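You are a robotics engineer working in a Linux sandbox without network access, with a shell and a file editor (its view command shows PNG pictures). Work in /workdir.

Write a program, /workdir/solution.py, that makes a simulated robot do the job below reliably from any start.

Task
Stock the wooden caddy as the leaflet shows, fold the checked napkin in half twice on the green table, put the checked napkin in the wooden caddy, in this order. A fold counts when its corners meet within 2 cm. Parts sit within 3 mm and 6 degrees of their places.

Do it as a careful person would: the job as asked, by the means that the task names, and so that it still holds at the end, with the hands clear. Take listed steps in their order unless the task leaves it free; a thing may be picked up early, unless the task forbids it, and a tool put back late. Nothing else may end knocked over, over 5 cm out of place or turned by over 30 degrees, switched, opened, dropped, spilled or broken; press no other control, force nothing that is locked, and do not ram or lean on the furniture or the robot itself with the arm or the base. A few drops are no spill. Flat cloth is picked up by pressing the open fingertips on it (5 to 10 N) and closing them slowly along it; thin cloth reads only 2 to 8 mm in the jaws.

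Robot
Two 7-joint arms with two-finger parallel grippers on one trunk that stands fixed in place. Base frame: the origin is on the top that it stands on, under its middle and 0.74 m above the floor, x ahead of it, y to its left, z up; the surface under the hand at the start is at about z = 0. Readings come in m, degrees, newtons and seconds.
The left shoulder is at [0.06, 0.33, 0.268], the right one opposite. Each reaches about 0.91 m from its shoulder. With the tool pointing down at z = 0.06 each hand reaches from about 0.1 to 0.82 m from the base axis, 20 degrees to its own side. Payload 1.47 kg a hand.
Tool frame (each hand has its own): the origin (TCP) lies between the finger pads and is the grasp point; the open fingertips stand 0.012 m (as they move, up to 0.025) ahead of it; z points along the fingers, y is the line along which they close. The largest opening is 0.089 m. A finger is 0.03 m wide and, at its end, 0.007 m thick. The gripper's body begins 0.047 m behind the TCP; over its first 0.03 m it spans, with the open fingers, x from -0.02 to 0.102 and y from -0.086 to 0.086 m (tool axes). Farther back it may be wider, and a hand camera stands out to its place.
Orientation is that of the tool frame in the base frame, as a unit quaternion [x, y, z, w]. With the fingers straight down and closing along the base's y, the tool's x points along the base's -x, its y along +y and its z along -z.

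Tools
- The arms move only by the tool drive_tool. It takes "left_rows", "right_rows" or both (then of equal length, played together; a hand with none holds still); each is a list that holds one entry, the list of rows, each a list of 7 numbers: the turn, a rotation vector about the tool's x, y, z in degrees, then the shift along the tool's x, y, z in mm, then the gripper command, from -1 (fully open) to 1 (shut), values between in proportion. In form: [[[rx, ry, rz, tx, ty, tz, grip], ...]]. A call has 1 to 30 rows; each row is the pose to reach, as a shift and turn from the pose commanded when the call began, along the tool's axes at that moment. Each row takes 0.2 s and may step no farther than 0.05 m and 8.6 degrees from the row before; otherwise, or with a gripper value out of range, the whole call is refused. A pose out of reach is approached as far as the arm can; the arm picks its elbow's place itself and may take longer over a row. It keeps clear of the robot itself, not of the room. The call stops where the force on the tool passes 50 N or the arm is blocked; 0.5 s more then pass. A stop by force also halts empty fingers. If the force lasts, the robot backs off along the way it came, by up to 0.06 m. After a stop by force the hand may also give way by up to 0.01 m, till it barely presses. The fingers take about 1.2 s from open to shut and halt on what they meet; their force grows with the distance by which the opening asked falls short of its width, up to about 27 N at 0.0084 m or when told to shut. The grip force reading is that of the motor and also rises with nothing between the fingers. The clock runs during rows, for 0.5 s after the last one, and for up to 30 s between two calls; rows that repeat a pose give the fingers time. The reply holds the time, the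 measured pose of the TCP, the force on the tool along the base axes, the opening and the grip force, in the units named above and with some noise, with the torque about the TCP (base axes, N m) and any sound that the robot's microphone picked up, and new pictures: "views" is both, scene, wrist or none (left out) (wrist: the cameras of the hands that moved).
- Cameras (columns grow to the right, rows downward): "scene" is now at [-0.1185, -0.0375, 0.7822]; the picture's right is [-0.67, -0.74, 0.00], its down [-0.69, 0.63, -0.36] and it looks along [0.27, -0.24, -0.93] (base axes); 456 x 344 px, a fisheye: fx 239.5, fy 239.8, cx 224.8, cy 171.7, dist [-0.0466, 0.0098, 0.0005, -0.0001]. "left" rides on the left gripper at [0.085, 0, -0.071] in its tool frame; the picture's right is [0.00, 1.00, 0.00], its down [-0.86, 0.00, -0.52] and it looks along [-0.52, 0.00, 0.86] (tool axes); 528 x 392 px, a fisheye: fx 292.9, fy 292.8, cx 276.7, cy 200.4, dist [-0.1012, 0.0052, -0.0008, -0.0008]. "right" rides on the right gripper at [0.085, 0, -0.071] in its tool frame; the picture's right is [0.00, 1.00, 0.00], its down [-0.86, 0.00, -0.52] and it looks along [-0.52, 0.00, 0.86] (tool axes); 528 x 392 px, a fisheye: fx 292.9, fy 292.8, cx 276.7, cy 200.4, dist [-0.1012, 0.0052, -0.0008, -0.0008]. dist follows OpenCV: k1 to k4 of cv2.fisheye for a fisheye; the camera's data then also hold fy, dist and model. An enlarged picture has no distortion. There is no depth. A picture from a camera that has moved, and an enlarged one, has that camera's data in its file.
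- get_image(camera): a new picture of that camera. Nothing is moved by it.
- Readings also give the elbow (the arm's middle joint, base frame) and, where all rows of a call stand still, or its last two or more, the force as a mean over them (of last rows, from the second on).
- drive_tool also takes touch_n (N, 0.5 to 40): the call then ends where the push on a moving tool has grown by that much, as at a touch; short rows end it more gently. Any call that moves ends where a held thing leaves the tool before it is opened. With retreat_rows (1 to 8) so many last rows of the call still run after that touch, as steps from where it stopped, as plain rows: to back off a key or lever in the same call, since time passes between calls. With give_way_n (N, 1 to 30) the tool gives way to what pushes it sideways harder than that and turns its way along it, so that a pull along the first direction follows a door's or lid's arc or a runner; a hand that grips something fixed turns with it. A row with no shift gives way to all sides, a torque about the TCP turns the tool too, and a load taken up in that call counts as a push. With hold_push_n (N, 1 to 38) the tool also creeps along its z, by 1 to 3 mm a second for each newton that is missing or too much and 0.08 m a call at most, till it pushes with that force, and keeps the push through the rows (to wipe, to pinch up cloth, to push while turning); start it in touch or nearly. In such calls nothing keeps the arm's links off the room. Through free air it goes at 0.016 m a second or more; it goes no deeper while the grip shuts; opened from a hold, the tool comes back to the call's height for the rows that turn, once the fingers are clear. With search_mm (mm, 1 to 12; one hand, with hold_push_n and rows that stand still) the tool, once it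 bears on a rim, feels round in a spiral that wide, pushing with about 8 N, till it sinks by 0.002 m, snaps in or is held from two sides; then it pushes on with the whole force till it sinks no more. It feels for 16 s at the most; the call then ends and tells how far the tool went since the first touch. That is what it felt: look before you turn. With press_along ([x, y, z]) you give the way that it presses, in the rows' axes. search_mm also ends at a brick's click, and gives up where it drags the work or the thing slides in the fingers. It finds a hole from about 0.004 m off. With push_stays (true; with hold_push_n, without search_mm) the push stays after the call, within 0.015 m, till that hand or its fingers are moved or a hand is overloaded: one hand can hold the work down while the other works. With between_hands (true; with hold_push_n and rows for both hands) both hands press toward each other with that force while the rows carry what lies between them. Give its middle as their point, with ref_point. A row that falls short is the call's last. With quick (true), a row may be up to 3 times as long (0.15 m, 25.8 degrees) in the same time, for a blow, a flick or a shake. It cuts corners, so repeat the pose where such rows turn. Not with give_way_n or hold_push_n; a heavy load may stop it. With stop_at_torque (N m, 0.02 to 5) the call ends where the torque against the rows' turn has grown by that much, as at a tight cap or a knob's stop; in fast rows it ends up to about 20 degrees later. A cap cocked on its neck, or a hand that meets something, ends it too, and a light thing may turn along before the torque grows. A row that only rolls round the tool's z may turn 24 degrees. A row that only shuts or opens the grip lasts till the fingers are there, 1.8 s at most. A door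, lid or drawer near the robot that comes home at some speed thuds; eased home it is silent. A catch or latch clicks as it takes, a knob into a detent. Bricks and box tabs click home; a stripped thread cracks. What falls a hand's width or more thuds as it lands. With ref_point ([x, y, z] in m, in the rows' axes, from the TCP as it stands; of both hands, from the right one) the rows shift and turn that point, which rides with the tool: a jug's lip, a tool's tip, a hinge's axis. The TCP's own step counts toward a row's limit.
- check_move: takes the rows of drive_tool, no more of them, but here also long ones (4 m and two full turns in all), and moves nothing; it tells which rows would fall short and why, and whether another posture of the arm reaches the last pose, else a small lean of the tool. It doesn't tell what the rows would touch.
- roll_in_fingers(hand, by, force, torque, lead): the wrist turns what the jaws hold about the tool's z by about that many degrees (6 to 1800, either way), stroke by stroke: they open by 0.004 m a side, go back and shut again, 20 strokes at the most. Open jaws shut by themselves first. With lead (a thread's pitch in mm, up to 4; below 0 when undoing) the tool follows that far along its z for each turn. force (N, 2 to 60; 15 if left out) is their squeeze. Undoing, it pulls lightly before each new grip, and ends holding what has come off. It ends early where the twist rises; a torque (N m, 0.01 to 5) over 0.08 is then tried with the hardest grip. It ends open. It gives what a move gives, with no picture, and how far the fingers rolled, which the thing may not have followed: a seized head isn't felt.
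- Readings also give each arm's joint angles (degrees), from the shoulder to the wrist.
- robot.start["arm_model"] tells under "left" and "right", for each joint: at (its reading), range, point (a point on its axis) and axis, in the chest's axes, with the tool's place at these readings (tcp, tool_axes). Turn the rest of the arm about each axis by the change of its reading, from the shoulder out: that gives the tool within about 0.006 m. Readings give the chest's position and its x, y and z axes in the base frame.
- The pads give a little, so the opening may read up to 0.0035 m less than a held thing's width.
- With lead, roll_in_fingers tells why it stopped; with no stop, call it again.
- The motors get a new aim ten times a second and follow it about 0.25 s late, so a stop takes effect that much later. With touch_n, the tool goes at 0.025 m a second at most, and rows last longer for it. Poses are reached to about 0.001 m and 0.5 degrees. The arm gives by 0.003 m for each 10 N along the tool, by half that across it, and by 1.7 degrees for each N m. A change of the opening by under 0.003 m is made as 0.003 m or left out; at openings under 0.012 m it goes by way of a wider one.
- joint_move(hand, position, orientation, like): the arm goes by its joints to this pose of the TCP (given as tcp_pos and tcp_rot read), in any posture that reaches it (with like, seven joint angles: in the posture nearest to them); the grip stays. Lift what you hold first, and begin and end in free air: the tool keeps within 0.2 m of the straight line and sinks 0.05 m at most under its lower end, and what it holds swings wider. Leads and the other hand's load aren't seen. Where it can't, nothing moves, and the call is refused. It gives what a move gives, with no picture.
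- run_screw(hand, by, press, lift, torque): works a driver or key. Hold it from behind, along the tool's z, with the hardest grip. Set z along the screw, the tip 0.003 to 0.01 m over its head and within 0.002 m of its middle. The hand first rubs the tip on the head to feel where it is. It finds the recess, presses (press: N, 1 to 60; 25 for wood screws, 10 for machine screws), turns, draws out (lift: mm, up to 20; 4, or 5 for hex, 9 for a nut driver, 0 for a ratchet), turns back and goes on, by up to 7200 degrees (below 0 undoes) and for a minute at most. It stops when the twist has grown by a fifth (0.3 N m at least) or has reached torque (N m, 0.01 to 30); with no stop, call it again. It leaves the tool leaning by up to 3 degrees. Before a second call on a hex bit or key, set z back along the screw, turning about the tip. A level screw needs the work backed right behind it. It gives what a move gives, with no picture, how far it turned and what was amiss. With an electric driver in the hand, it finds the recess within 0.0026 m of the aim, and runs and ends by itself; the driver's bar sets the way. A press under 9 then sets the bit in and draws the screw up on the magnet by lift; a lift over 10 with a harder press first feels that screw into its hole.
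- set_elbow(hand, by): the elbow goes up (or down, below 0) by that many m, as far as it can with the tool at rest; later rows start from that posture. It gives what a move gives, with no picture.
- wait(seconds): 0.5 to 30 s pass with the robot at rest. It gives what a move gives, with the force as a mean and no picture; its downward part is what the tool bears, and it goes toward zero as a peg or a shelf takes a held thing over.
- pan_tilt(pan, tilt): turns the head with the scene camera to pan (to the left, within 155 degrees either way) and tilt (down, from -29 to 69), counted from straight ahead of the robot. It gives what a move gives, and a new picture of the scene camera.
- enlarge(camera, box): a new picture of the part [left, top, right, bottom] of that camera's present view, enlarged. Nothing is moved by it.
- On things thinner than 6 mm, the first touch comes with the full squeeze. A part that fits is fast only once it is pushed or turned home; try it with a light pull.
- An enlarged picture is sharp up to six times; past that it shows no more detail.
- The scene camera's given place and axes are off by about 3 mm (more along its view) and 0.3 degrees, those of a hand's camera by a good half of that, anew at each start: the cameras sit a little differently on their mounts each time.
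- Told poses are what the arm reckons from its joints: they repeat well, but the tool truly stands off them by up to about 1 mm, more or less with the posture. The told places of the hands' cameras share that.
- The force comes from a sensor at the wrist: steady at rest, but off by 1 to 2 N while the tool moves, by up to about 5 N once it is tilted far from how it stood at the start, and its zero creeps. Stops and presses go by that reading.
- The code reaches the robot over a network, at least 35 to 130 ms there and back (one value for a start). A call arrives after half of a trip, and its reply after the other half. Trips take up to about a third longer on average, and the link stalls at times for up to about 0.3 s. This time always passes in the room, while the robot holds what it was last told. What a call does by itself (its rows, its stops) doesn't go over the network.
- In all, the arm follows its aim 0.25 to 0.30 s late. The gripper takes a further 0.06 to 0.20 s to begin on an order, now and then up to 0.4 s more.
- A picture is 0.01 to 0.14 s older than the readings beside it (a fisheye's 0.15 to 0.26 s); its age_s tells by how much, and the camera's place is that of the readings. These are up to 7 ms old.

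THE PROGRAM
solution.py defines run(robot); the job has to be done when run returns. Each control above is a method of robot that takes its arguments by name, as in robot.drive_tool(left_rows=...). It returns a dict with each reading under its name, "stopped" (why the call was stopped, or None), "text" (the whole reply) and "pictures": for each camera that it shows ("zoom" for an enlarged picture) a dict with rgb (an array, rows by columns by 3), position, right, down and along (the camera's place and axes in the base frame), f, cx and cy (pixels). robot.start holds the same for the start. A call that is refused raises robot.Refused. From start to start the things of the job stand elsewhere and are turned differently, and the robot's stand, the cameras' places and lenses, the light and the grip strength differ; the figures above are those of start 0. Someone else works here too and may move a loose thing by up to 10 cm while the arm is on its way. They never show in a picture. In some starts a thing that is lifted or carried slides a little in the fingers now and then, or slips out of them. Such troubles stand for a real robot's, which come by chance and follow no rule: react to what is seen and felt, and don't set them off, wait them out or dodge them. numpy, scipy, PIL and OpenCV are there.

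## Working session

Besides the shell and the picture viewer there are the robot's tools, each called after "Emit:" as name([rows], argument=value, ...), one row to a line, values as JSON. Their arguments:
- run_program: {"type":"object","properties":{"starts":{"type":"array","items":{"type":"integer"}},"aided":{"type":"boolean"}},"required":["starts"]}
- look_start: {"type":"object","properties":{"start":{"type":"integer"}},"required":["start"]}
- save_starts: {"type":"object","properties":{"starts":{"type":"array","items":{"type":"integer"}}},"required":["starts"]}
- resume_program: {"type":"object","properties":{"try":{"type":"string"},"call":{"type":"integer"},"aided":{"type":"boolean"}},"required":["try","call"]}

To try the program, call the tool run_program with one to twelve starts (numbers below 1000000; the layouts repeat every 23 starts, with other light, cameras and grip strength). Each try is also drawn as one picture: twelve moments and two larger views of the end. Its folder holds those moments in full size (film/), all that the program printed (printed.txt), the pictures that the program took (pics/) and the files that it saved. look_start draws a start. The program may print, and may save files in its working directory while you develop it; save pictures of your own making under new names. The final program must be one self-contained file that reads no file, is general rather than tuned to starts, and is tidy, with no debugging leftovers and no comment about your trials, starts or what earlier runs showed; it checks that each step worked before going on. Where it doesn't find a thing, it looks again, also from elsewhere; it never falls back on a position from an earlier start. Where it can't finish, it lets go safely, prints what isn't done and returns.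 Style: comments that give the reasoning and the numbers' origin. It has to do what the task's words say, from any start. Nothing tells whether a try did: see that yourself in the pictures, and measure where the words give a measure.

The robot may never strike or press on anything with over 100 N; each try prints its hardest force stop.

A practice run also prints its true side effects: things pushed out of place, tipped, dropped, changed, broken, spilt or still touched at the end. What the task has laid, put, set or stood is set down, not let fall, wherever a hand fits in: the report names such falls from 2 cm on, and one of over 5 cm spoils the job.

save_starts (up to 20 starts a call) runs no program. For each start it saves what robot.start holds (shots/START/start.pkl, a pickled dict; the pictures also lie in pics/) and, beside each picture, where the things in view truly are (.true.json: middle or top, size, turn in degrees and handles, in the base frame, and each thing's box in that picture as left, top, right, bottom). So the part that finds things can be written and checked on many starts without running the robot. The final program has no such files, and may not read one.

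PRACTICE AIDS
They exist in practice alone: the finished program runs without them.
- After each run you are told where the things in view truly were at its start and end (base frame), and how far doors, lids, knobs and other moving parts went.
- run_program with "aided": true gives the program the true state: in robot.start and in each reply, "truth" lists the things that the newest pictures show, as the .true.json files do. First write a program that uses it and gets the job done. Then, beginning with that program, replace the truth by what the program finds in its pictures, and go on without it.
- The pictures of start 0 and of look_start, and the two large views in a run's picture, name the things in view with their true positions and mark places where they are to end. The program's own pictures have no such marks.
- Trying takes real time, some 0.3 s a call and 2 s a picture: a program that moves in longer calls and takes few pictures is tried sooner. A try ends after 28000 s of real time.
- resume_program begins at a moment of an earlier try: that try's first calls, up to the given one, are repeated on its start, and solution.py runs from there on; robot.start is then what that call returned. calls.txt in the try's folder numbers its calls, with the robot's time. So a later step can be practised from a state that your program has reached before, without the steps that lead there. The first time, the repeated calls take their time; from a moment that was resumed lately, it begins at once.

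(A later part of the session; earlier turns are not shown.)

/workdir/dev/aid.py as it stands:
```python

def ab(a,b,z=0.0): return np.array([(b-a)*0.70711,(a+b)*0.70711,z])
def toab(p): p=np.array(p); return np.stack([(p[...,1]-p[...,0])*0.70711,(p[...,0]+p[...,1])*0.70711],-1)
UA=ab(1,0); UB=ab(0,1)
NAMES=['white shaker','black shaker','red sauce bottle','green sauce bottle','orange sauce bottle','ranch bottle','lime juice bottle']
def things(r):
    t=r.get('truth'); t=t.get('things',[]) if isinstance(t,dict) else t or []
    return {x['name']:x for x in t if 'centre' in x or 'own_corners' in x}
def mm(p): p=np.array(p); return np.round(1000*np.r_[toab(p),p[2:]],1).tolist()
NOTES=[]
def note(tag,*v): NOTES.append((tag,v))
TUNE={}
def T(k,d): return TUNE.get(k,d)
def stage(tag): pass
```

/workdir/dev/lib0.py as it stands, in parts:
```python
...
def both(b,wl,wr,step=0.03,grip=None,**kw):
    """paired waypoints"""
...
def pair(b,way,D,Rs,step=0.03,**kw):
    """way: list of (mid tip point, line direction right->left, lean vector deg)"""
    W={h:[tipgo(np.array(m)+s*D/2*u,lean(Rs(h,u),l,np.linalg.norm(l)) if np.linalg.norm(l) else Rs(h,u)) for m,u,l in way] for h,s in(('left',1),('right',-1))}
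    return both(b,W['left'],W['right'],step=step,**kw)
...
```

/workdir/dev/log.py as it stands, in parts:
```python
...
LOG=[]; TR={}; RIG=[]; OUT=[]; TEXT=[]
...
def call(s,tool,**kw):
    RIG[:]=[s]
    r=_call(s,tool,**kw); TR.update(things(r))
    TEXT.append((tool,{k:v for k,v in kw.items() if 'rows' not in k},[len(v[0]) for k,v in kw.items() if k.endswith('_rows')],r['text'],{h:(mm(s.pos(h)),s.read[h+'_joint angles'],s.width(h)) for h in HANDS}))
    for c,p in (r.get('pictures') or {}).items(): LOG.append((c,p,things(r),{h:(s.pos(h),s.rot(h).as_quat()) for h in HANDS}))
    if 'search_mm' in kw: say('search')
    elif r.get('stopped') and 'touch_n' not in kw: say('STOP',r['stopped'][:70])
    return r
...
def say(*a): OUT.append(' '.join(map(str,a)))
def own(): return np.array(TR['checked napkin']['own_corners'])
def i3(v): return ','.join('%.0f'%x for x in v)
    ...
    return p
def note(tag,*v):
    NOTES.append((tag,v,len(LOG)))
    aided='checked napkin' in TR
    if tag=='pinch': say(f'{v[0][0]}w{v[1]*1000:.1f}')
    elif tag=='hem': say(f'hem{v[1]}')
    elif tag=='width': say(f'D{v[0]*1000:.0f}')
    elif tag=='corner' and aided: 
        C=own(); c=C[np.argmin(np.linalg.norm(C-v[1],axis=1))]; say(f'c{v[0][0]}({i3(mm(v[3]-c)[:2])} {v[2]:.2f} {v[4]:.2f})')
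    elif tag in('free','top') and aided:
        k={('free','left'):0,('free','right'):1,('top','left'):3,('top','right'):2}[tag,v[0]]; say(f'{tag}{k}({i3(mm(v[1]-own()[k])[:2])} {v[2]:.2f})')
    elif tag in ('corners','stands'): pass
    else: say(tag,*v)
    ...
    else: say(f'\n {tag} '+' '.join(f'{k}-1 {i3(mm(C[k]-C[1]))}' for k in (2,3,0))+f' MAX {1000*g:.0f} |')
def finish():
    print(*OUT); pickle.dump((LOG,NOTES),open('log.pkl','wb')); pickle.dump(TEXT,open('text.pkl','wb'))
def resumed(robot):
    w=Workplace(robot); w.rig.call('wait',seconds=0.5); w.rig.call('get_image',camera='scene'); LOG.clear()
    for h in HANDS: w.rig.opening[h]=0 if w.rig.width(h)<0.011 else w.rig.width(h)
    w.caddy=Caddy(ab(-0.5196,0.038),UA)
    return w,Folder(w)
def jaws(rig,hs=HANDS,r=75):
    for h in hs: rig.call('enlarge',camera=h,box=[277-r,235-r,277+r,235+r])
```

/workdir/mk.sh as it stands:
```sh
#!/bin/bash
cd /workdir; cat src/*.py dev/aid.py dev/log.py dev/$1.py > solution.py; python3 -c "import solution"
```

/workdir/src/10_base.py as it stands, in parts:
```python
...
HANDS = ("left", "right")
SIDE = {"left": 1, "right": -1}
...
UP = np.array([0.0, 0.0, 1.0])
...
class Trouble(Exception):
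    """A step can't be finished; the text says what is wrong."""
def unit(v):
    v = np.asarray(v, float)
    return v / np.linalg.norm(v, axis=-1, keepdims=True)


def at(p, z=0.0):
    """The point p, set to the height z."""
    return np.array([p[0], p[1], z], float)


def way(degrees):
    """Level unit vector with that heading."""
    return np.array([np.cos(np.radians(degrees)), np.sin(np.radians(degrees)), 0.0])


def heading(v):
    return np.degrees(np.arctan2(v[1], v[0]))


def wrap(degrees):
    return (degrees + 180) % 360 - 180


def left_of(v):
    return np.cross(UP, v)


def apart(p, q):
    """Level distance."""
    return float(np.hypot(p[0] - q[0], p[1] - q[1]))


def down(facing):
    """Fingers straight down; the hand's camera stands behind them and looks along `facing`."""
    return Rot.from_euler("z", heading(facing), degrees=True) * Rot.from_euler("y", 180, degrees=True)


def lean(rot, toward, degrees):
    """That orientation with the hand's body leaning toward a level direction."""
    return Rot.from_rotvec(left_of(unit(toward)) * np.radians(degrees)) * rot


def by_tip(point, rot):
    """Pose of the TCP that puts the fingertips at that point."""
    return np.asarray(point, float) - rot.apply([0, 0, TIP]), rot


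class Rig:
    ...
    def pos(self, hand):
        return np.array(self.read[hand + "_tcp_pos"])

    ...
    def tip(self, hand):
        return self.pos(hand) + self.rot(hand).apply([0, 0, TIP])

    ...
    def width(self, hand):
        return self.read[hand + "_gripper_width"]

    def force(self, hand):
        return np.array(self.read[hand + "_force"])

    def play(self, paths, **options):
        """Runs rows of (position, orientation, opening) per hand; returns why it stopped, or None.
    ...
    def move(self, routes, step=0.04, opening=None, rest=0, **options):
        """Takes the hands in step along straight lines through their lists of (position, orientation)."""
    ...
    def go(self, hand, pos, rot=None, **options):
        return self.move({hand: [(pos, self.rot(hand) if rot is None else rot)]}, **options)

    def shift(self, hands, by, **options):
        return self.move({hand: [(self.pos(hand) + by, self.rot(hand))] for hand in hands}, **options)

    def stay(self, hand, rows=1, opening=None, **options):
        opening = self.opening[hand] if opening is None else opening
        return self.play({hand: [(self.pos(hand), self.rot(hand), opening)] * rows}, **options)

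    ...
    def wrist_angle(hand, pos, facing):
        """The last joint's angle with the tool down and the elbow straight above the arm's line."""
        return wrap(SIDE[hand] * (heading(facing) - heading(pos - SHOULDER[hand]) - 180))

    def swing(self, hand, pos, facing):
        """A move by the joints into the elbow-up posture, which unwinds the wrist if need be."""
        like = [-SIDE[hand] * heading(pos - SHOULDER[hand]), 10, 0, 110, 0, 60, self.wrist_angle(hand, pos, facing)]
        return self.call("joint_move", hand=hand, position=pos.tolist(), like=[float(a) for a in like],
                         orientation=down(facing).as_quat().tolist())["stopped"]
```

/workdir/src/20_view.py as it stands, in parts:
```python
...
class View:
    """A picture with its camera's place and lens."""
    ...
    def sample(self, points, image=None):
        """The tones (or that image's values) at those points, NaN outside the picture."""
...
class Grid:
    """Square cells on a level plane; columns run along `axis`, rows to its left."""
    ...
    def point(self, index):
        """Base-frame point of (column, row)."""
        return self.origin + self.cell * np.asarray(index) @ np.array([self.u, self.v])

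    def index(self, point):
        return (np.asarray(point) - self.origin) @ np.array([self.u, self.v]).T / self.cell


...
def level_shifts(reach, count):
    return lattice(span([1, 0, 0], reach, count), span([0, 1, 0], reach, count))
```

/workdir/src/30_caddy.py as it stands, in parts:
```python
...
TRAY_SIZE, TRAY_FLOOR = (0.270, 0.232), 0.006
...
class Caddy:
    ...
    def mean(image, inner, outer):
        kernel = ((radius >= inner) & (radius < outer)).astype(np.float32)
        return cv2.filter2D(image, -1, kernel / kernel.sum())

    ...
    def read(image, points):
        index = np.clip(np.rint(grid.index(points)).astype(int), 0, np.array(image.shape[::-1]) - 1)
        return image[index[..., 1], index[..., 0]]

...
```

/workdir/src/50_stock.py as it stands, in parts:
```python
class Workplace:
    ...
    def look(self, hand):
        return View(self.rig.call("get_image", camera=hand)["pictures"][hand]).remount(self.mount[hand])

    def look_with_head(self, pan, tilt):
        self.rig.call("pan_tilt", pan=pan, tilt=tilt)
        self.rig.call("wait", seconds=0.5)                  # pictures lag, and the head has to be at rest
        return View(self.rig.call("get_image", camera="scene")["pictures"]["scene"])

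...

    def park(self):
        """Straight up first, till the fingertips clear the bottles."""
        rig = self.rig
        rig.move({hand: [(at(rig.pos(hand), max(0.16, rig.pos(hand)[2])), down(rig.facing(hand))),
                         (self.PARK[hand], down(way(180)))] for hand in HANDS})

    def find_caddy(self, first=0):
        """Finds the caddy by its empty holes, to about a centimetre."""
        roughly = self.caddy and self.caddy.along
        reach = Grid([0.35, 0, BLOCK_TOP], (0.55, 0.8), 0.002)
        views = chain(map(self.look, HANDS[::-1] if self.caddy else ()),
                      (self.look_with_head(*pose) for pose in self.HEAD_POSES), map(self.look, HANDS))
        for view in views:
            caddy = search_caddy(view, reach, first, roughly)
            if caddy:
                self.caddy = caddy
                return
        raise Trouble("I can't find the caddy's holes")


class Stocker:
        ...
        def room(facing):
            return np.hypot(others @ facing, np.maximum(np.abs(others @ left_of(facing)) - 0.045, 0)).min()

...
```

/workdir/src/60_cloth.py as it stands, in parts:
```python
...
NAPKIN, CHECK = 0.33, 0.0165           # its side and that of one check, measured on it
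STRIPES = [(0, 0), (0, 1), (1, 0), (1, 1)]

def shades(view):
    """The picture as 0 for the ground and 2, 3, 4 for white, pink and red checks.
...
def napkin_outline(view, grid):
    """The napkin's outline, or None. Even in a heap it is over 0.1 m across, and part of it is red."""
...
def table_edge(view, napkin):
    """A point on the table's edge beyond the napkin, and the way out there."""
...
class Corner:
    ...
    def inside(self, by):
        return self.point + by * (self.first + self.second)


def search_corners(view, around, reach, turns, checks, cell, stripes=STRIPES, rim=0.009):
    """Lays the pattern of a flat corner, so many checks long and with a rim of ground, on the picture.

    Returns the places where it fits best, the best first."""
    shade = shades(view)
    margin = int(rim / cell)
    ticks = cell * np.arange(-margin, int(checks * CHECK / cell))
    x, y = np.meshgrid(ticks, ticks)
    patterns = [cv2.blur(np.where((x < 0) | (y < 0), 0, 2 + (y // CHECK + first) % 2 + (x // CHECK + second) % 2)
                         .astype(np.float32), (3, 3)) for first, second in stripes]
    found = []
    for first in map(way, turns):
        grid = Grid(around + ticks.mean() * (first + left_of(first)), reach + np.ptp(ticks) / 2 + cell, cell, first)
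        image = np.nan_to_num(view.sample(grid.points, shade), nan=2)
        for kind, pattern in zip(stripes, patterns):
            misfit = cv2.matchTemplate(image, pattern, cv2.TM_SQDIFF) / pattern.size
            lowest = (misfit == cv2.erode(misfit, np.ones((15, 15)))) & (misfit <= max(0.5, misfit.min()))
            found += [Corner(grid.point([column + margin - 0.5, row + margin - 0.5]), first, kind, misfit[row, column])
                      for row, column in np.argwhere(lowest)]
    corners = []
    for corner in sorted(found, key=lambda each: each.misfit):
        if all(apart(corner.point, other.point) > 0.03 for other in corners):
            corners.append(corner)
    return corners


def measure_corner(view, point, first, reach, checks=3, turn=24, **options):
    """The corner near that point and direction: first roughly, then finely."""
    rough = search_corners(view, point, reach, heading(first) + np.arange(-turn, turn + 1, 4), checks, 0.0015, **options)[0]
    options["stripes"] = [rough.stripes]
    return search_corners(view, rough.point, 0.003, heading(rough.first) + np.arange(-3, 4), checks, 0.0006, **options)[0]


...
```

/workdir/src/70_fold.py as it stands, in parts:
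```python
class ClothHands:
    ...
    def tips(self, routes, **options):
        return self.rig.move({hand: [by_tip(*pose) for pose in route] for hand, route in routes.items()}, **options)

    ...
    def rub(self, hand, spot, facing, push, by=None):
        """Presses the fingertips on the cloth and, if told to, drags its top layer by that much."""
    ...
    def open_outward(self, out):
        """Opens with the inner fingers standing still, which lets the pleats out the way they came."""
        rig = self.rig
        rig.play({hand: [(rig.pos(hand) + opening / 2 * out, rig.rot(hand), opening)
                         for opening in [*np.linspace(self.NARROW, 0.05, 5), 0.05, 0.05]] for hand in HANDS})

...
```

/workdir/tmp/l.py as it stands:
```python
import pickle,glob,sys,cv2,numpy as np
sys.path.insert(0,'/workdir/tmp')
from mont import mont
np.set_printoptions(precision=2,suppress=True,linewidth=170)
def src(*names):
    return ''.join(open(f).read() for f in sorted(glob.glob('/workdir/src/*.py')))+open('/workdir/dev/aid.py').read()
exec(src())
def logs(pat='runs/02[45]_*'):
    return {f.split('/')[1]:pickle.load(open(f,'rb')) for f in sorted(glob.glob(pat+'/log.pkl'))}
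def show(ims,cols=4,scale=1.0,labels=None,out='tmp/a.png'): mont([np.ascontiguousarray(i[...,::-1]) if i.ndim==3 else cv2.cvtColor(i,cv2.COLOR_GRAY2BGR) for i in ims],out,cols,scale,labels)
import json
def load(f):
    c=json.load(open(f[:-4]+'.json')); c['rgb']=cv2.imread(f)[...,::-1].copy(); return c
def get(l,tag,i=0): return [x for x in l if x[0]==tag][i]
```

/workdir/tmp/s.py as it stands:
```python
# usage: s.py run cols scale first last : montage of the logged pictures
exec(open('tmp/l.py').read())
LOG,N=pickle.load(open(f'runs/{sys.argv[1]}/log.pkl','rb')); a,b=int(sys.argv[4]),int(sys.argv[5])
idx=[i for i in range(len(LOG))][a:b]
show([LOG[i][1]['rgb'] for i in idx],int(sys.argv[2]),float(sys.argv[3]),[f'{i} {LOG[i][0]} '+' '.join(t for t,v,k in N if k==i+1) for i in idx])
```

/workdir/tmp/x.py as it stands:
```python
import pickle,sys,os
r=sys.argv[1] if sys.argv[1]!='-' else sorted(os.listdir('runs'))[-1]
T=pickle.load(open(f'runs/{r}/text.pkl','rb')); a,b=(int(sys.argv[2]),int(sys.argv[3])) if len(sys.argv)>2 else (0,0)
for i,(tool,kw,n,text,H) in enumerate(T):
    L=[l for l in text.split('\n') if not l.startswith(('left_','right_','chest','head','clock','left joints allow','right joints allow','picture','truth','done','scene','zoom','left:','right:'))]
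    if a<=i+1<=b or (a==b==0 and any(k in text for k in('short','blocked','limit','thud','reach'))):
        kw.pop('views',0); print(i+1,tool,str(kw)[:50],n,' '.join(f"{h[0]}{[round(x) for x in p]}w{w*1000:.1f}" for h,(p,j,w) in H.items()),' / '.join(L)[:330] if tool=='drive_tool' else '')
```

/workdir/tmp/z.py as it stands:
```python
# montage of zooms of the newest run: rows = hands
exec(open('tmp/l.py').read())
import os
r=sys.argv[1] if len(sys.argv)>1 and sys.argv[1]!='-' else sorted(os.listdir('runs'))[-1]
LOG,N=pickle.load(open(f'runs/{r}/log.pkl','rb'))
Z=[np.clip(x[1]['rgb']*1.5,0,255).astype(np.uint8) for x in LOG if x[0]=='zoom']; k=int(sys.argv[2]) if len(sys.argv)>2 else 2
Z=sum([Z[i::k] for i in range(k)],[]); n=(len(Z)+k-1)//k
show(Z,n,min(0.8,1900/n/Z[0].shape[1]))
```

View /workdir/tmp/a.png

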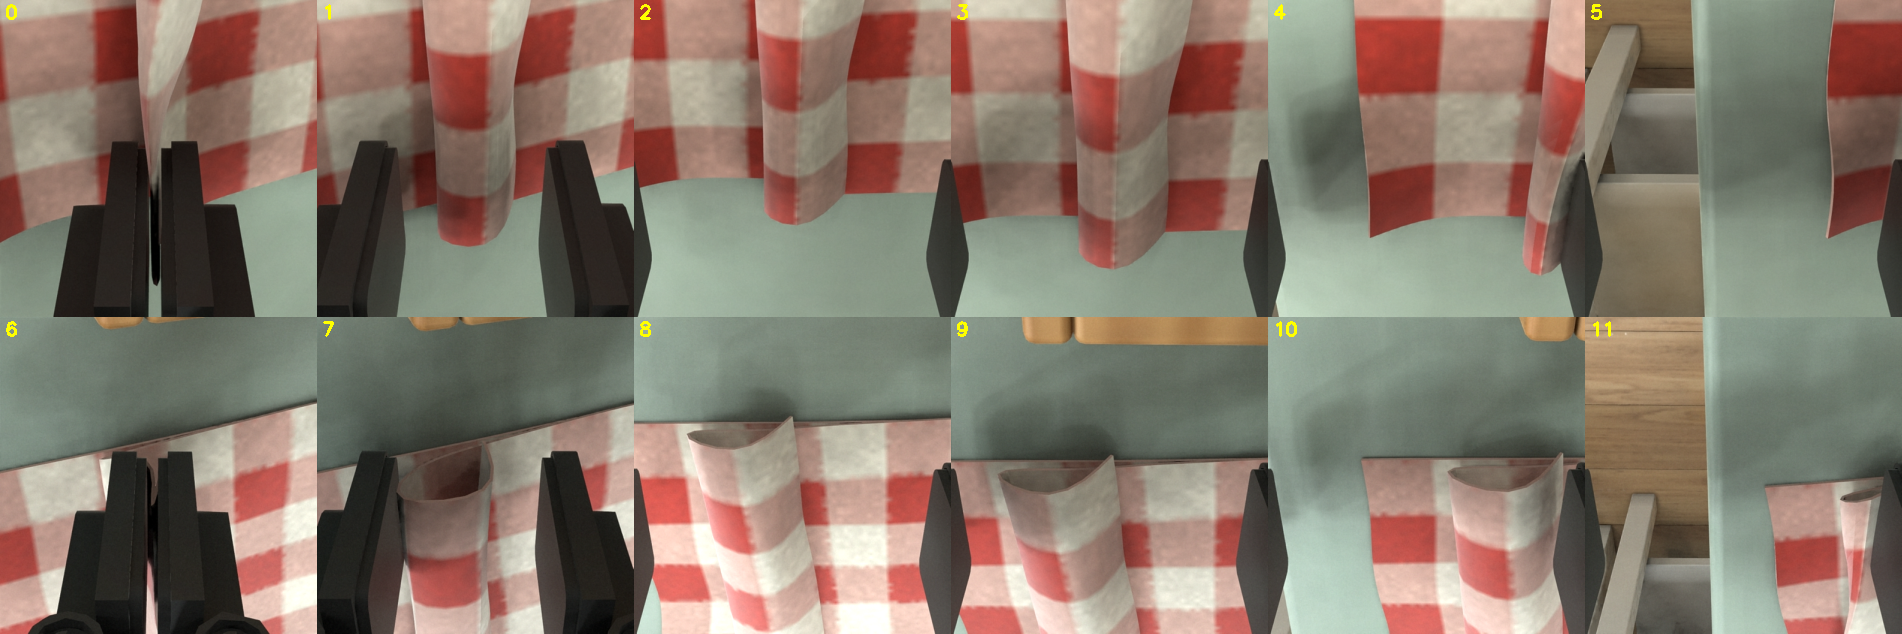

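```bash
cd /workdir && cat > dev/e7.py <<'E'
def gaps(tag):
    RIG[0].call('get_image',camera='scene'); C=own(); say(f'{tag} L{i3(mm(C[3]-RIG[0].ref[0]))} R{i3(mm(C[2]-RIG[0].ref[1]))} |')
def run(robot):
    w,f=resumed(robot); rig=w.rig; C=own()*[1,1,0]
    side=unit(C[0]-C[1]); out=-left_of(side); hem=(C[0]+C[1])/2-0.02*side; width=0.309
    def to(arc,**k): f.tips({h:[(at(hem+width/2*SIDE[h]*side-s*out,z),lean(down(side),out,t)) for s,z,t in arc] for h in HANDS},**{'step':0.02,**k})
    to([(0.15,0.13,0),(0.1,0.3,0),(-0.06,0.33,0),(-0.06,0.16,0),(0.02,0.13,0),(0.15,0.06,0),(0.22,0.02,0),(0.24,0.008,0)],step=0.025,rest=2); rig.ref=[at(rig.tip(h))-0.04*out for h in HANDS]; jaws(rig,r=110); gaps('held')
    f.open_outward(-out); jaws(rig,r=110); gaps('open')
    rig.shift(HANDS,0.04*UP); jaws(rig,r=110); gaps('up')
    for h,r in zip(HANDS,rig.ref): f.rub(h,r+0.022*out,side,10)
    jaws(rig,r=110); gaps('pressed')
    finish()
E
./mk.sh e7
```

```text
(no output)
```

Emit:
resume_program(try="runs/029_start31", call=55, aided=true)

```text
start 31: the program ran to its end; ended at 127 s after 24 calls; force stops 0; side effects: none; picture: runs/035_start31/film.png
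truly, at the start (base frame, m): white shaker middle [0.717, -0.297, 0.048], turned 135.0 degrees; black shaker middle [0.674, -0.419, 0.048], turned 135.0 degrees; red sauce bottle middle [0.552, -0.462, 0.055], turned 135.0 degrees; green sauce bottle middle [0.729, -0.364, 0.055], turned 135.0 degrees; orange sauce bottle middle [0.607, -0.407, 0.055], turned 135.0 degrees; ranch bottle middle [0.662, -0.352, 0.055], turned 135.0 degrees; lime juice bottle middle [0.619, -0.474, 0.055], turned 135.0 degrees; checked napkin middle [0.194, 0.027, 0.014], its own corners [[0.247, 0.031, 0.001], [0.231, -0.055, 0.004], [0.12, -0.092, 0.001], [0.168, 0.155, 0.001]], 35% lying open; green table top [0.214, -0.26, 0.0], turned 135.0 degrees; wooden caddy top [0.508, -0.227, 0.006], turned 135.0 degrees; table caddy leaflet middle [0.309, -0.598, 0.133], turned 115.0 degrees; wooden caddy middle [0.486, -0.249, 0.015], turned 135.0 degrees
truly, at the end (base frame, m): white shaker middle [0.717, -0.297, 0.048], turned 135.0 degrees; black shaker middle [0.674, -0.419, 0.048], turned 135.0 degrees; green sauce bottle middle [0.729, -0.364, 0.055], turned 135.0 degrees; orange sauce bottle middle [0.607, -0.407, 0.055], turned 135.0 degrees; ranch bottle middle [0.662, -0.352, 0.055], turned 135.0 degrees; lime juice bottle middle [0.619, -0.474, 0.055], turned 135.0 degrees; checked napkin middle [0.308, 0.039, -0.002], its own corners [[0.298, 0.264, -0.027], [0.528, 0.027, -0.031], [0.312, -0.199, 0.001], [0.075, 0.034, 0.001]], 93% lying open; green table top [0.214, -0.26, 0.0], turned 135.0 degrees; wooden caddy top [0.508, -0.227, 0.006], turned 135.0 degrees; wooden caddy middle [0.486, -0.249, 0.015], turned 135.0 degrees; bottle board middle [0.654, -0.399,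 0.004], turned 135.0 degrees; table caddy leaflet middle [0.309, -0.598, 0.133], turned 115.0 degrees
held L13,40,8 R-12,40,9 | open L14,12,1 R-11,13,1 | up L14,12,1 R-11,13,1 | pressed L12,7,1 R-11,8,1 |
```

```bash
cd /workdir && python3 tmp/z.py - 2
```

```text
(no output)
```

View /workdir/tmp/a.png

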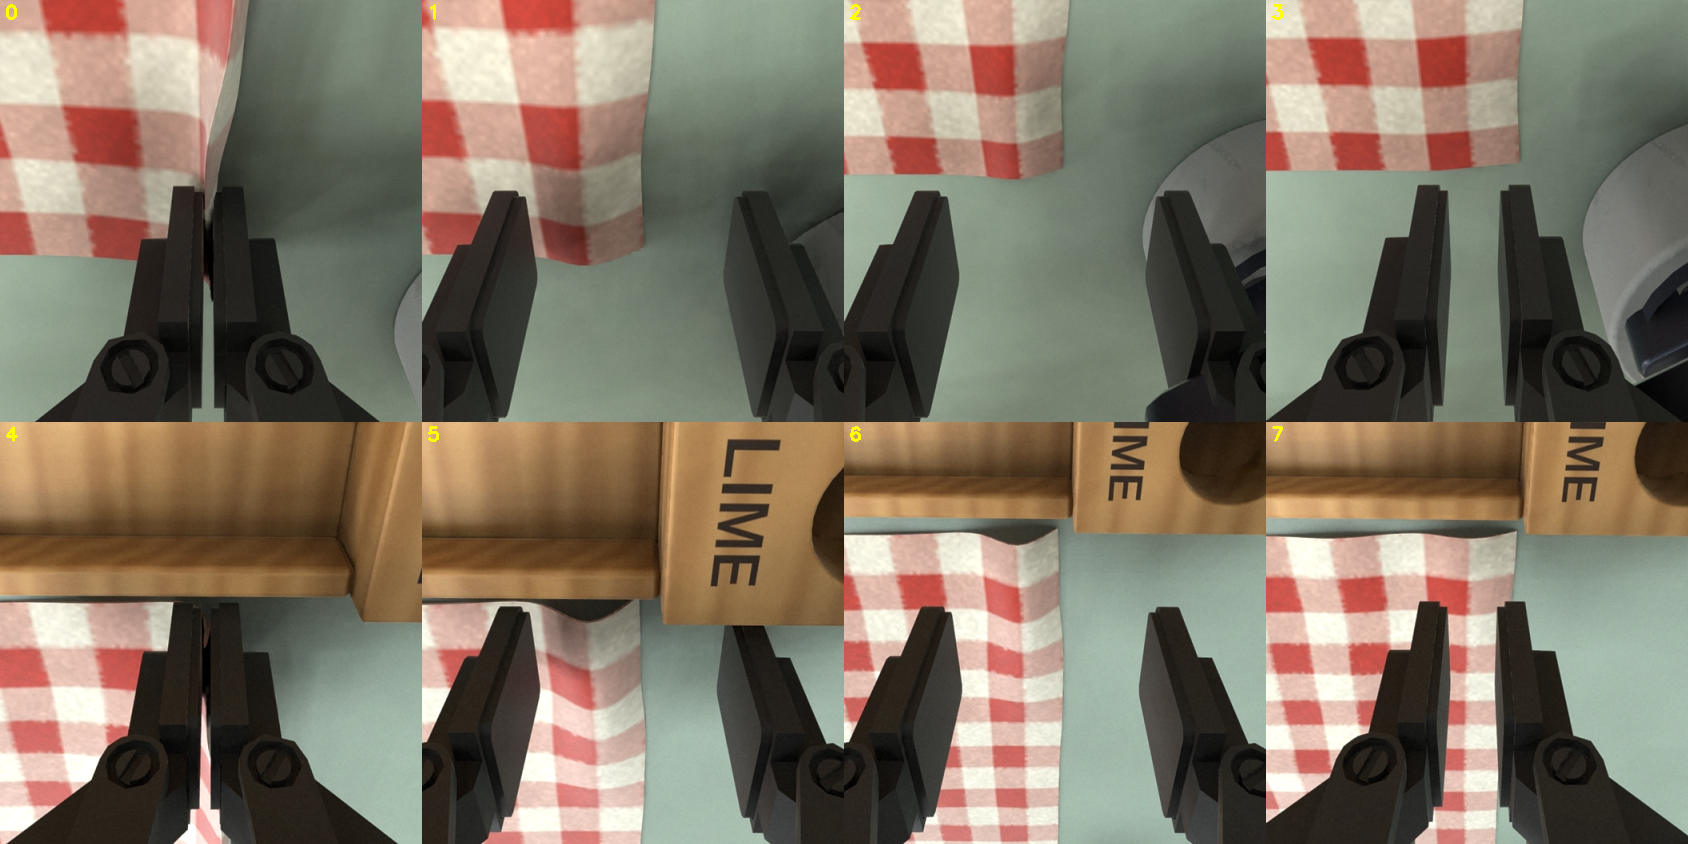

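```bash
cd /workdir && python3 -c "
import pickle
s=pickle.load(open('shots/0/start.pkl','rb'))
for h in ('left','right'): print(h,[j['range'] for j in s['arm_model'][h]['joints']] if 'joints' in s['arm_model'][h] else s['arm_model'][h])
" | cut -c1-600; python3 tmp/x.py 029_start31 | cut -c1-420 | head -8; python3 tmp/x.py 029_start31 1 16 | cut -c1-150
```

```text
left {'at': [30.16, 10.52, 11.82, 92.89, -2.17, 76.85, -137.72], 'range': [[-175.0, 175.0], [-116.0, 118.0], [-175.0, 175.0], [-3.0, 181.0], [-175.0, 175.0], [-95.0, 178.0], [-175.0, 175.0]], 'point': [[0.06, 0.33, 0.0], [0.06, 0.33, 0.0], [0.1062, 0.3031, 0.2881], [0.1445, 0.2685, 0.2787], [0.4063, 0.0344, 0.2761], [0.4063, 0.0344, 0.2761], [0.4625, -0.0167, 0.179]], 'axis': [[0.0, 0.0, -1.0], [0.5023, 0.8647, 0.0], [-0.1578, 0.0917, -0.9832], [0.6659, 0.7451, -0.0374], [-0.7203, 0.6551, 0.2279], [0.6728, 0.7399, -0.0005], [0.0007, 0.0001, 1.0]], 'slides': [False, False, False, False, False, 
right {'at': [-69.02, -22.89, 38.52, 126.43, 14.67, 72.22, 142.62], 'range': [[-175.0, 175.0], [-116.0, 118.0], [-175.0, 175.0], [-3.0, 181.0], [-175.0, 175.0], [-95.0, 178.0], [-175.0, 175.0]], 'point': [[0.06, -0.33, 0.0], [0.06, -0.33, 0.0], [0.0192, -0.2236, 0.27], [0.0633, -0.2472, 0.2859], [0.3529, -0.4432, 0.2539], [0.3529, -0.4432, 0.2539], [0.4136, -0.4895, 0.1571]], 'axis': [[0.0, 0.0, 1.0], [0.9337, 0.3581, 0.0], [-0.1393, 0.3632, 0.9213], [0.5251, 0.8158, -0.2422], [0.7582, -0.5777, -0.3022], [0.6059, 0.7956, -0.0009], [0.0021, -0.0026, -1.0]], 'slides': [False, False, False, FalseTraceback (most recent call last):
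  File "/workdir/tmp/x.py", line 3, in <module>
    T=pickle.load(open(f'runs/{r}/text.pkl','rb')); a,b=(int(sys.argv[2]),int(sys.argv[3])) if len(sys.argv)>2 else (0,0)
                  ~~~~^^^^^^^^^^^^^^^^^^^^^^^^^^^
FileNotFoundError: [Errno 2] No such file or directory: 'runs/029_start31/text.pkl'
Traceback (most recent call last):
  File "/workdir/tmp/x.py", line 3, in <module>
    T=pickle.load(open(f'runs/{r}/text.pkl','rb')); a,b=(int(sys.argv[2]),int(sys.argv[3])) if len(sys.argv)>2 else (0,0)
                  ~~~~^^^^^^^^^^^^^^^^^^^^^^^^^^^
FileNotFoundError: [Errno 2] No such file or directory: 'runs/029_start31/text.pkl'
```

```bash
cd /workdir && cp src/70_fold.py dev/old70.txt && python3 - <<'E'
import re
s=open('src/60_cloth.py').read()
s=s.replace('''    Returns the places where it fits best, the best first."""
    shade = shades(view)
''','''    Returns the places where it fits best, the best first. With stripes=PLAIN only the outline counts."""
    ceiling = 2 if stripes == PLAIN else 4
    shade = np.minimum(shades(view), ceiling)
''')
s=s.replace('''cv2.blur(np.where((x < 0) | (y < 0), 0, 2 + (y // CHECK + first) % 2 + (x // CHECK + second) % 2)
                         .astype(np.float32), (3, 3)) for first, second in stripes]''','''cv2.blur(np.where((x < 0) | (y < 0), 0, 2 + (y // CHECK + first) % 2 + (x // CHECK + second) % 2)
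                         .clip(0, ceiling).astype(np.float32), (3, 3)) for first, second in stripes]''')
s=s.replace('STRIPES = [(0, 0), (0, 1), (1, 0), (1, 1)]','STRIPES, PLAIN = [(0, 0), (0, 1), (1, 0), (1, 1)], [(2, 2)]')
open('src/60_cloth.py','w').write(s)
s=open('src/50_stock.py').read()
a=s.index('    def park(self):'); b=s.index('    def find_caddy')
s=s[:a]+'''    def park(self):
        """Straight up till the fingertips clear the bottles, then one arm after the other, away from each other."""
        rig = self.rig
        rig.move({hand: [(at(rig.pos(hand), max(0.16, rig.pos(hand)[2])), rig.rot(hand))] for hand in HANDS})
        for hand in HANDS:
            rig.go(hand, self.PARK[hand], down(way(150)))

'''+s[b:]
open('src/50_stock.py','w').write(s)
E
cat > src/70_fold.py <<'E'


class ClothHands:
    """The ways in which the hands take hold of cloth, carry it and let it go.

    While both hold it, they face along `side`, the way from the right hand to the left."""

    BITE = 0.04            # cloth gathered in a pinch; much less springs out from between the pads
    LET_OUT = 0.033        # how far beyond the fingertips the hem lies once that pleat is let out
    INSET = 0.012          # of a pinch from the corner: nearly half a finger's width
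    NARROW = 0.013         # the fingers make smaller openings only by way of wider ones

    def __init__(self, place):
        self.place, self.rig = place, place.rig

    def tips(self, routes, **options):
        return self.rig.move({hand: [by_tip(*pose) for pose in route] for hand, route in routes.items()}, **options)

    def look_at(self, hand, spot, facing):
        """A view from nearly straight above the spot."""
        self.tips({hand: [(at(spot, 0.14) + 0.04 * facing, down(facing))]}, rest=2)
        return self.place.look(hand)

    def pinch(self, hand, hem, out, facing, layers):
        """Gathers all the layers at a hem, and lifts them just off the table.

        The outer finger starts on the bare table and sweeps the cloth against the inner
        one. That stands higher by the cloth's thickness, so the hand leans to load both."""
        rig, wide, rise = self.rig, self.BITE + 0.006, {1: 0.001, 2: 0.0035, 4: 0.005}[layers]

        def rot(opening):
            return lean(down(facing), out, min(12, np.degrees(rise / (opening + 0.009))))

        spot = hem + (wide / 2 - self.BITE) * out
        self.tips({hand: [(at(spot, z), rot(wide)) for z in (0.06, 0.018, 0.005 + rise)]}, opening=wide)
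        rig.stay(hand, 7, hold_push_n=8)
        tip, give = rig.tip(hand), rig.rot(hand) * rot(wide).inv()
        rows = [(*by_tip(tip - (wide - opening) / 2 * out, give * rot(opening)), opening)
                for opening in np.linspace(wide, self.NARROW, 10)[1:]]
        rig.play({hand: rows + [(*rows[-1][:2], 0)] * 2}, hold_push_n=8)
        self.tips({hand: [(at(rig.tip(hand), 0.01), down(facing))]})
        view = self.place.look(hand)
        left = (view.sample(hem - 0.008 * out + level_shifts(0.004, 5), shades(view)) > 1).mean()
        note('pinch', hand, rig.width(hand), left)

    def rub(self, hand, spot, facing, push, by=None):
        """Presses the fingertips on the cloth and, if told to, drags its top layer by that much."""
        rig = self.rig
        self.tips({hand: [(at(spot, z), down(facing)) for z in (0.05, 0.02, 0.008)]}, opening=self.NARROW)
        rig.stay(hand, 7, hold_push_n=push)
        if by is not None:
            rig.shift([hand], by, step=0.008, hold_push_n=push)
        rig.shift([hand], 0.05 * UP)

    def carry(self, route, **options):
        """Takes the held hem through (middle, height, side). Close together, the right hand leans off the left's camera."""
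        away = 10 if self.width < 0.2 else 0
        self.tips({hand: [(at(middle + SIDE[hand] * self.width / 2 * side, z),
                           lean(down(side), side, away * (0.2 if hand == "left" else -1)))
                          for middle, z, side in route] for hand in HANDS}, **{"step": 0.025, **options})

    def let_out(self, lead):
        """Opens with the inner fingers standing still, which lets the pleats out the way they came."""
        rig = self.rig
        rig.play({hand: [(rig.pos(hand) + opening / 2 * lead, rig.rot(hand), opening)
                         for opening in [*np.linspace(self.NARROW, 0.05, 5), 0.05, 0.05]] for hand in HANDS})
        rig.shift(HANDS, 0.06 * UP)

    def pinch_pair(self, ends, out, layers):
        """Both hands take a short side with those ends; that leaves their bodies little room.

        The right hand goes first, and then leans away from the left one's camera."""
        rig = self.rig
        side = unit(ends["left"] - ends["right"])
        self.tips({"left": [(at(ends["left"] + 0.12 * side, 0.14), down(side))]}, opening=self.BITE + 0.006)
        for hand in HANDS[::-1]:
            view = self.look_at(hand, ends[hand] - 0.04 * side * (hand == "right"), side)
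            inward = -SIDE[hand] * side
            corner = measure_corner(view, at(ends[hand], 0.001 * layers), inward if left_of(inward) @ out < 0 else -out,
                                    0.025, 2, 12, stripes=PLAIN)
            note('end', hand, corner.point, corner.misfit, mm(corner.point - ends[hand]))
            self.pinch(hand, corner.point + self.INSET * inward, out, side, layers)
            if hand == "right":
                self.tips({hand: [(rig.tip(hand), lean(down(side), -side, 12))]})
        self.width = apart(rig.tip("left"), rig.tip("right"))
        return at(rig.tip("left") + rig.tip("right")) / 2, unit(at(rig.tip("left") - rig.tip("right")))


class Folder(ClothHands):
    """Spreads the napkin, folds it twice and lays it in the caddy's tray."""

    DROP = NAPKIN - ClothHands.LET_OUT      # how far it hangs from the fingertips

    def find_napkin(self):
        """An enlarged view of the napkin from the head, its outline there, and the whole view."""
        place = self.place
        place.park()
        for pose in place.HEAD_POSES:
            whole = place.look_with_head(*pose)
            outline = napkin_outline(whole, Grid([0.35, 0, 0.005], (0.55, 0.8), 0.003))
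            if outline is not None:
                pixels = whole.pixels(outline)
                box = np.clip([pixels.min(0) - 20, pixels.max(0) + 20], 0, whole.tone.shape[1::-1]).astype(int)
                view = View(self.rig.call("enlarge", camera="scene", box=box.ravel().tolist())["pictures"]["zoom"])
                return view, outline, whole
        raise Trouble("I can't find the napkin")

    def choose_corners(self, view, outline):
        """Two flat corners {hand: corner} at the ends of one hem, with the cloth beyond that hem."""
        middle = (outline.min(0) + outline.max(0)) / 2
        corners = search_corners(view, at(middle, 0.002), np.ptp(outline, axis=0).max() * 0.7, range(0, 360, 6), 2, 0.002)
        note('corners', [(mm(c.point)[:2], round(heading(c.first)), c.stripes, round(float(c.misfit), 2)) for c in corners[:4]])
        pairs = [(left.misfit + right.misfit, left, right) for left in corners for right in corners
                 if left.stripes == (right.stripes[1], 1 - right.stripes[0])
                 and left.point[1] - right.point[1] > 0.15
                 and abs(self.rig.wrist_angle("left", left.point, -left.first)) < 165
                 and abs(self.rig.wrist_angle("right", right.point, right.second)) < 165]
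        return dict(zip(HANDS, min(pairs, key=lambda pair: pair[0])[1:])) if pairs else None

    @staticmethod
    def hems(hand, corner):
        """Directions from a corner that the hand is to take: along the hem to be held, and along the side."""
        return (corner.first, corner.second)[::SIDE[hand]]

    def flatten(self, hand, corner):
        """Measures the corner from close by, and draws it out till no pleat lies within the bite."""
        for _ in range(3):
            along, side = self.hems(hand, corner)
            facing = -SIDE[hand] * along
            view = self.look_at(hand, corner.point, facing)
            corner = measure_corner(view, corner.point, corner.first, 0.02, 2, stripes=[corner.stripes])
            wider = measure_corner(view, corner.point, corner.first, 0.003, 4, 4, stripes=[corner.stripes])
            note('corner', hand, corner.point, corner.misfit, wider.point, wider.misfit)
            if corner.misfit > 0.5:
                return None
            if wider.misfit < 0.45:
                return wider
            side = self.hems(hand, corner)[1]
            self.rub(hand, corner.inside(CHECK), facing, 3, -0.04 * side)
            corner.point = corner.point - 0.04 * side
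        return corner

    def stretch(self, side):
        """Draws the held hem taut, to about 1 N; returns the distance between the hands."""
        rig = self.rig

        def pull():
            return (rig.force("right") - rig.force("left")) @ side / 2

        slack = pull()
        while pull() - slack < 0.75 and apart(rig.pos("left"), rig.pos("right")) < NAPKIN + 0.01:
            rig.move({hand: [(rig.pos(hand) + 0.004 * SIDE[hand] * side, rig.rot(hand))] for hand in HANDS})
        return apart(rig.pos("left"), rig.pos("right")) - 0.002 * (pull() - slack)    # the arms give 2 mm a newton

    def sweep(self, base, way_points, **options):
        self.carry([(base + far * self.out, z, self.side) for far, z in way_points], **options)

    def comb(self, brink):
        """Hangs the cloth beyond the table's edge and draws it in over it, which brushes out folds."""
        self.sweep(brink, [(0.025, self.DROP + 0.045), (0.025, self.DROP - 0.065), (-0.045, self.DROP - 0.08),
                           (-0.175, 0.145), (max(-0.285, 0.09 - brink @ self.out), 0.10)])

    def fold_over(self, hem, lead, layers):
        """The cloth trails on the table to about `hem`: brings the held hem over onto that one, which lies toward `lead`."""
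        self.carry([(hem - 0.17 * lead, 0.125, self.side)], rest=2)
        free = {}
        for hand in HANDS:
            inward = -SIDE[hand] * self.side
            guess = at(hem - (self.width / 2 + self.INSET) * inward, 0.001 + 0.001 * layers)
            free[hand] = measure_corner(self.place.look(hand), guess, inward if left_of(inward) @ lead < 0 else -lead, 0.03)
            note('free', hand, free[hand].point, free[hand].misfit, free[hand].stripes, mm(free[hand].point - guess))
        stage('laid')
        side = unit(free["left"].point - free["right"].point)
        lead = unit(lead - (lead @ side) * side)
        hem = (free["left"].point + free["right"].point) / 2
        self.carry([(hem - (self.LET_OUT + short) * lead, z, side)
                    for short, z in ((0.07, 0.09), (0.025, 0.045), (0.003, 0.02), (0, 0.008 + 0.002 * layers))], step=0.02)
        self.let_out(lead)
        return free, side, lead

    def fold_once(self):
        rig, place = self.rig, self.place
        view, outline, whole = self.find_napkin()
        edge, self.out = table_edge(whole, outline.mean(0))
        self.side = side = left_of(self.out)
        self.brink = (edge @ self.out) * self.out
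        corners = self.choose_corners(view, outline)
        for hand in HANDS:
            rig.swing(hand, at(corners[hand].point, 0.22) + 0.06 * way(45 * SIDE[hand]), -SIDE[hand] * self.hems(hand, corners[hand])[0])
        for hand in HANDS[::-1]:
            corners[hand] = self.flatten(hand, corners[hand])
        for hand in HANDS:
            along, inward = self.hems(hand, corners[hand])
            self.pinch(hand, corners[hand].point + self.INSET * along, -inward, -SIDE[hand] * along, 1)
            rig.shift([hand], 0.012 * UP)
        # the place of the fold
        self.free_from = (place.caddy.tray @ side) + TRAY_SIZE[0] / 2 + 0.01 + 0.027
        brink = self.brink + (self.free_from + NAPKIN / 2) * side
        start = {hand: (rig.tip(hand), heading(rig.facing(hand))) for hand in HANDS}
        self.tips({hand: [(at(tip + part * (brink + 0.14 * SIDE[hand] * side - 0.075 * self.out - tip), z),
                           down(way(turn + min(1, 1.6 * part) * wrap(heading(side) - turn))))
                          for part, z in ((0.15, 0.12), (0.35, 0.25), (1, 0.36))]
                   for hand, (tip, turn) in start.items()}, step=0.03)
        self.width = self.stretch(side)
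        note('width', self.width)
        self.comb(brink)
        self.sweep(brink, [(-0.27, 0.25), (-0.28, self.DROP + 0.02), (-0.25, self.DROP - 0.005), (-0.15, self.DROP - 0.04),
                           (-0.04, 0.17), (0.065, 0.10)])
        free, side, lead = self.fold_over(brink - 0.19 * self.out, -self.out, 1)
        stage('fold1')
        for hand in HANDS:
            self.rub(hand, free[hand].inside(0.02), side, 10)
        tops = {}
        for hand in HANDS:
            stripes = corners[hand].stripes
            tops[hand] = measure_corner(self.look_at(hand, free[hand].point, side), at(free[hand].point, 0.003), free[hand].first, 0.015, 4, 8, stripes=[stripes], rim=0)
            note('top', hand, tops[hand].point, tops[hand].misfit)
        stage('pressed1')
        self.corner, self.lead = at(free["right"].point + tops["right"].point) / 2, lead

    def fold_twice(self):
        rig = self.rig
        ends = {"right": self.corner, "left": self.corner - NAPKIN / 2 * self.lead}
        out = left_of(self.lead)
        middle, side = self.pinch_pair(ends, out, 2)
        brink = self.brink + (self.free_from + 0.02 + NAPKIN / 4) * self.side
        self.carry([(middle - 0.02 * out, 0.08, side), (middle - 0.08 * out, 0.22, side), (middle - 0.1 * out, 0.34, side)]
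                   + [(middle - 0.1 * out + part * (brink - middle + 0.1 * out), 0.35, way(heading(side) + part * wrap(heading(self.side) - heading(side))))
                      for part in np.linspace(0, 1, 7)[1:]])
        self.comb(brink)
        free, side, lead = self.fold_over(brink - 0.03 * self.out, self.out, 2)
        stage('fold2')
        self.tips({"left": [(rig.tip("left") + 0.12 * side, down(side))]})
        self.rub("right", free["right"].inside(0.02), side, 10)
        stage('pressed2')
        self.corner, self.lead = at(free["right"].point), lead

    def stow(self):
        rig, caddy = self.rig, self.place.caddy
        out, side = self.lead, left_of(self.lead)
        base = self.corner - 0.163 * out
        here, side = self.pinch_pair({"right": base, "left": base + 0.165 * side}, -out, 4)
        drop = NAPKIN / 2 - self.LET_OUT
        tray = at(caddy.tray) + 0.02 * caddy.along
        wall, out = TRAY_SIZE[1] / 2, caddy.front
        self.carry([(here + 0.06 * out, 0.07, side), (here + 0.1 * out, drop + 0.01, side), (here + 0.1 * out, drop + 0.06, side)]
                   + [(tray + (wall + far) * out, z, caddy.along) for far, z in
                      ((0.035, drop + 0.06), (0.035, drop + 0.01), (-0.055, drop - 0.035), (-0.105, 0.06), (-0.025 - drop, 0.024))], step=0.02)
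        self.let_out(-out)
        self.place.park()
        stage('tray')
E
python3 - <<'E'
s=open('/workdir/dev/log.py').read()
a=s.index('def note('); b=s.index('def finish')
s=s[:a]+'''def near(p):
    C=own(); k=np.argmin(np.linalg.norm(C-p,axis=1)); return f'{k}:{i3(mm(p-C[k])[:2])}'
def note(tag,*v):
    NOTES.append((tag,v,len(LOG)))
    aided='checked napkin' in TR
    if tag=='pinch': say(f'{v[0][0]}w{v[1]*1000:.1f}'+(f'/{v[2]:.1f}' if v[2] else ''))
    elif tag=='width': say(f'D{v[0]*1000:.0f}')
    elif tag=='corner': say(f'c{v[0][0]}({v[2]:.2f} {v[4]:.2f})')
    elif tag=='end': say(f'e{v[0][0]}({v[2]:.2f} {i3(v[3][:2])})')
    elif tag=='free': say(f'f({near(v[1]) if aided else ""} {v[2]:.2f} {i3(v[4][:2])})')
    elif tag=='top': say(f't({near(v[1]) if aided else ""} {v[2]:.2f})')
    elif tag in ('corners','stands'): pass
    else: say(tag,*v)
def stage(tag):
    if 'checked napkin' not in TR: return
    RIG[0].call('get_image',camera='scene'); C=own(); NOTES.append((tag,C,len(LOG)))
    g=max(np.linalg.norm(C[i]-C[j]) for i in range(4) for j in range(i))
    if tag=='laid': return
    if g>0.1: say(f'\\n {tag}@{len(TEXT)} 3-0 {i3(mm(C[3]-C[0]))} 2-1 {i3(mm(C[2]-C[1]))} |')
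    else: say(f'\\n {tag}@{len(TEXT)} '+' '.join(f'{k}-1 {i3(mm(C[k]-C[1]))}' for k in (2,3,0))+f' MAX {1000*g:.0f} |')
'''+s[b:]
open('/workdir/dev/log.py','w').write(s)
E
./mk.sh e4
```

```text
(no output)
```

Emit:
run_program(starts=[44], aided=true)

```text
start 44: the program ran to its end; ended at 217 s after 132 calls; force stops 0; side effects: none; picture: runs/036_start44/film.png
truly, at the start (base frame, m): white shaker middle [0.717, -0.297, 0.048], turned 135.0 degrees; black shaker middle [0.674, -0.419, 0.048], turned 135.0 degrees; red sauce bottle middle [0.552, -0.462, 0.055], turned 135.0 degrees; green sauce bottle middle [0.729, -0.364, 0.055], turned 135.0 degrees; orange sauce bottle middle [0.607, -0.407, 0.055], turned 135.0 degrees; ranch bottle middle [0.662, -0.352, 0.055], turned 135.0 degrees; lime juice bottle middle [0.619, -0.474, 0.055], turned 135.0 degrees; checked napkin middle [0.194, 0.027, 0.014], its own corners [[0.247, 0.031, 0.001], [0.231, -0.056, 0.004], [0.12, -0.092, 0.001], [0.168, 0.155, 0.001]], 35% lying open; green table top [0.214, -0.26, 0.0], turned 135.0 degrees; wooden caddy top [0.508, -0.227, 0.006], turned 135.0 degrees; table caddy leaflet middle [0.334, -0.637, 0.133], turned 153.0 degrees; wooden caddy middle [0.486, -0.249, 0.015], turned 135.0 degrees; bottle board middle [0.654, -0.4, 0.004], turned 135.0 degrees
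truly, at the end (base frame, m): white shaker middle [0.717, -0.297, 0.048], turned 135.0 degrees; black shaker middle [0.674, -0.419, 0.048], turned 135.0 degrees; red sauce bottle middle [0.552, -0.462, 0.055], turned 135.0 degrees; green sauce bottle middle [0.729, -0.364, 0.055], turned 135.0 degrees; orange sauce bottle middle [0.607, -0.407, 0.055], turned 135.0 degrees; ranch bottle middle [0.662, -0.352, 0.055], turned 135.0 degrees; lime juice bottle middle [0.619, -0.474, 0.055], turned 135.0 degrees; checked napkin middle [0.558, -0.106, 0.025], its own corners [[0.58, -0.065, 0.001], [0.623, -0.063, -0.019], [0.648, -0.155, 0.001], [0.635, -0.157, 0.001]], 23% lying open; green table top [0.214, -0.26, 0.0], turned 135.0 degrees; wooden caddy top [0.508, -0.227, 0.006], turned 135.0 degrees; wooden caddy middle [0.486, -0.249, 0.015], turned 135.0 degrees; table caddy leaflet middle [0.334, -0.637, 0.133], turned 153.0 degrees; soup bowl middle [0.368, 0.679, 0.194], turned -135.0 degrees; bottle board middle [0.654, -0.4, 0.004], turned 135.0 degrees
STOP stopped (right hand): the arm was blocked; the commanded pose is now t cr(0.28 0.58) cr(0.25 0.35) cl(0.22 0.49) cl(0.24 0.27) lw2.1 rw2.4 D316 f(0:4,-2 0.37 -1,-7) f(1:2,2 0.28 7,3) 
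 fold1@65 3-0 0,8,1 2-1 4,6,5 | t(0:2,-1 0.48) t(1:6,-1 0.81) 
 pressed1@76 3-0 2,5,2 2-1 4,6,3 | er(0.18 -2,-0) rw4.6 el(0.19 -7,-15) lw2.4 f(0:159,10 0.59 -11,4) f(0:1,4 0.41 -19,-3) 
 fold2@103 2-1 -7,7,6 3-1 -6,13,-1 0-1 0,18,0 MAX 18 | 
 pressed2@108 2-1 -21,17,0 3-1 -18,10,-2 0-1 -12,18,-1 MAX 27 | er(0.19 -4,-3) rw13.3 el(0.15 -4,-3) lw13.6 
 tray@132 3-0 -104,-26,0 2-1 -83,-47,20 |
```

```bash
cd /workdir && python3 tmp/x.py - | cut -c1-330; python3 tmp/s.py 036_start44 6 0.6 14 44
```

```text
21 joint_move {'hand': 'right', 'position': [0.1584904877379178, [] l[-9, 283, 220]w88.9 r[-233, 37, 235]w88.9 
34 drive_tool {'hold_push_n': 3} [6] l[-6, 212, 27]w12.9 r[-103, -12, 165]w12.9 left hand out of reach, approached as far as the arm can: row 4 (row 4: the arm would meet the robot's body; short by 0.007 m and 0.0 degrees) / hardest press of base, trunk or arm so far: 31 N / stops so far: 1
126 drive_tool {} [13, 13] l[-427, 280, 132]w13.6 r[-575, 275, 129]w13.3 left hand out of reach, approached as far as the arm can: row 4 (row 4: joint 1 at its end (1 is at the shoulder); short by 0.004 m and 0.0 degrees) / hardest press of base, trunk or arm so far: 31 N / stops so far: 1
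127 drive_tool {} [7, 7] l[-428, 279, 131]w14.7 r[-575, 269, 128]w12.3 left hand out of reach, approached as far as the arm can: row 1 (row 1: joint 1 at its end (1 is at the shoulder); short by 0.005 m and 0.0 degrees) / hardest press of base, trunk or arm so far: 31 N / stops so far: 1
128 drive_tool {} [2, 2] l[-427, 281, 144]w50.0 r[-575, 269, 159]w49.7 left hand out of reach, approached as far as the arm can: row 1 (row 1: joint 1 at its end (1 is at the shoulder); short by 0.017 m and 0.0 degrees) / hardest press of base, trunk or arm so far: 31 N / stops so far: 1
129 drive_tool {} [1, 1] l[-427, 282, 155]w49.7 r[-575, 269, 160]w49.7 left hand out of reach, approached as far as the arm can: row 1 (row 1: joint 1 at its end (1 is at the shoulder); short by 0.005 m and 0.0 degrees) / hardest press of base, trunk or arm so far: 31 N / stops so far: 1
```

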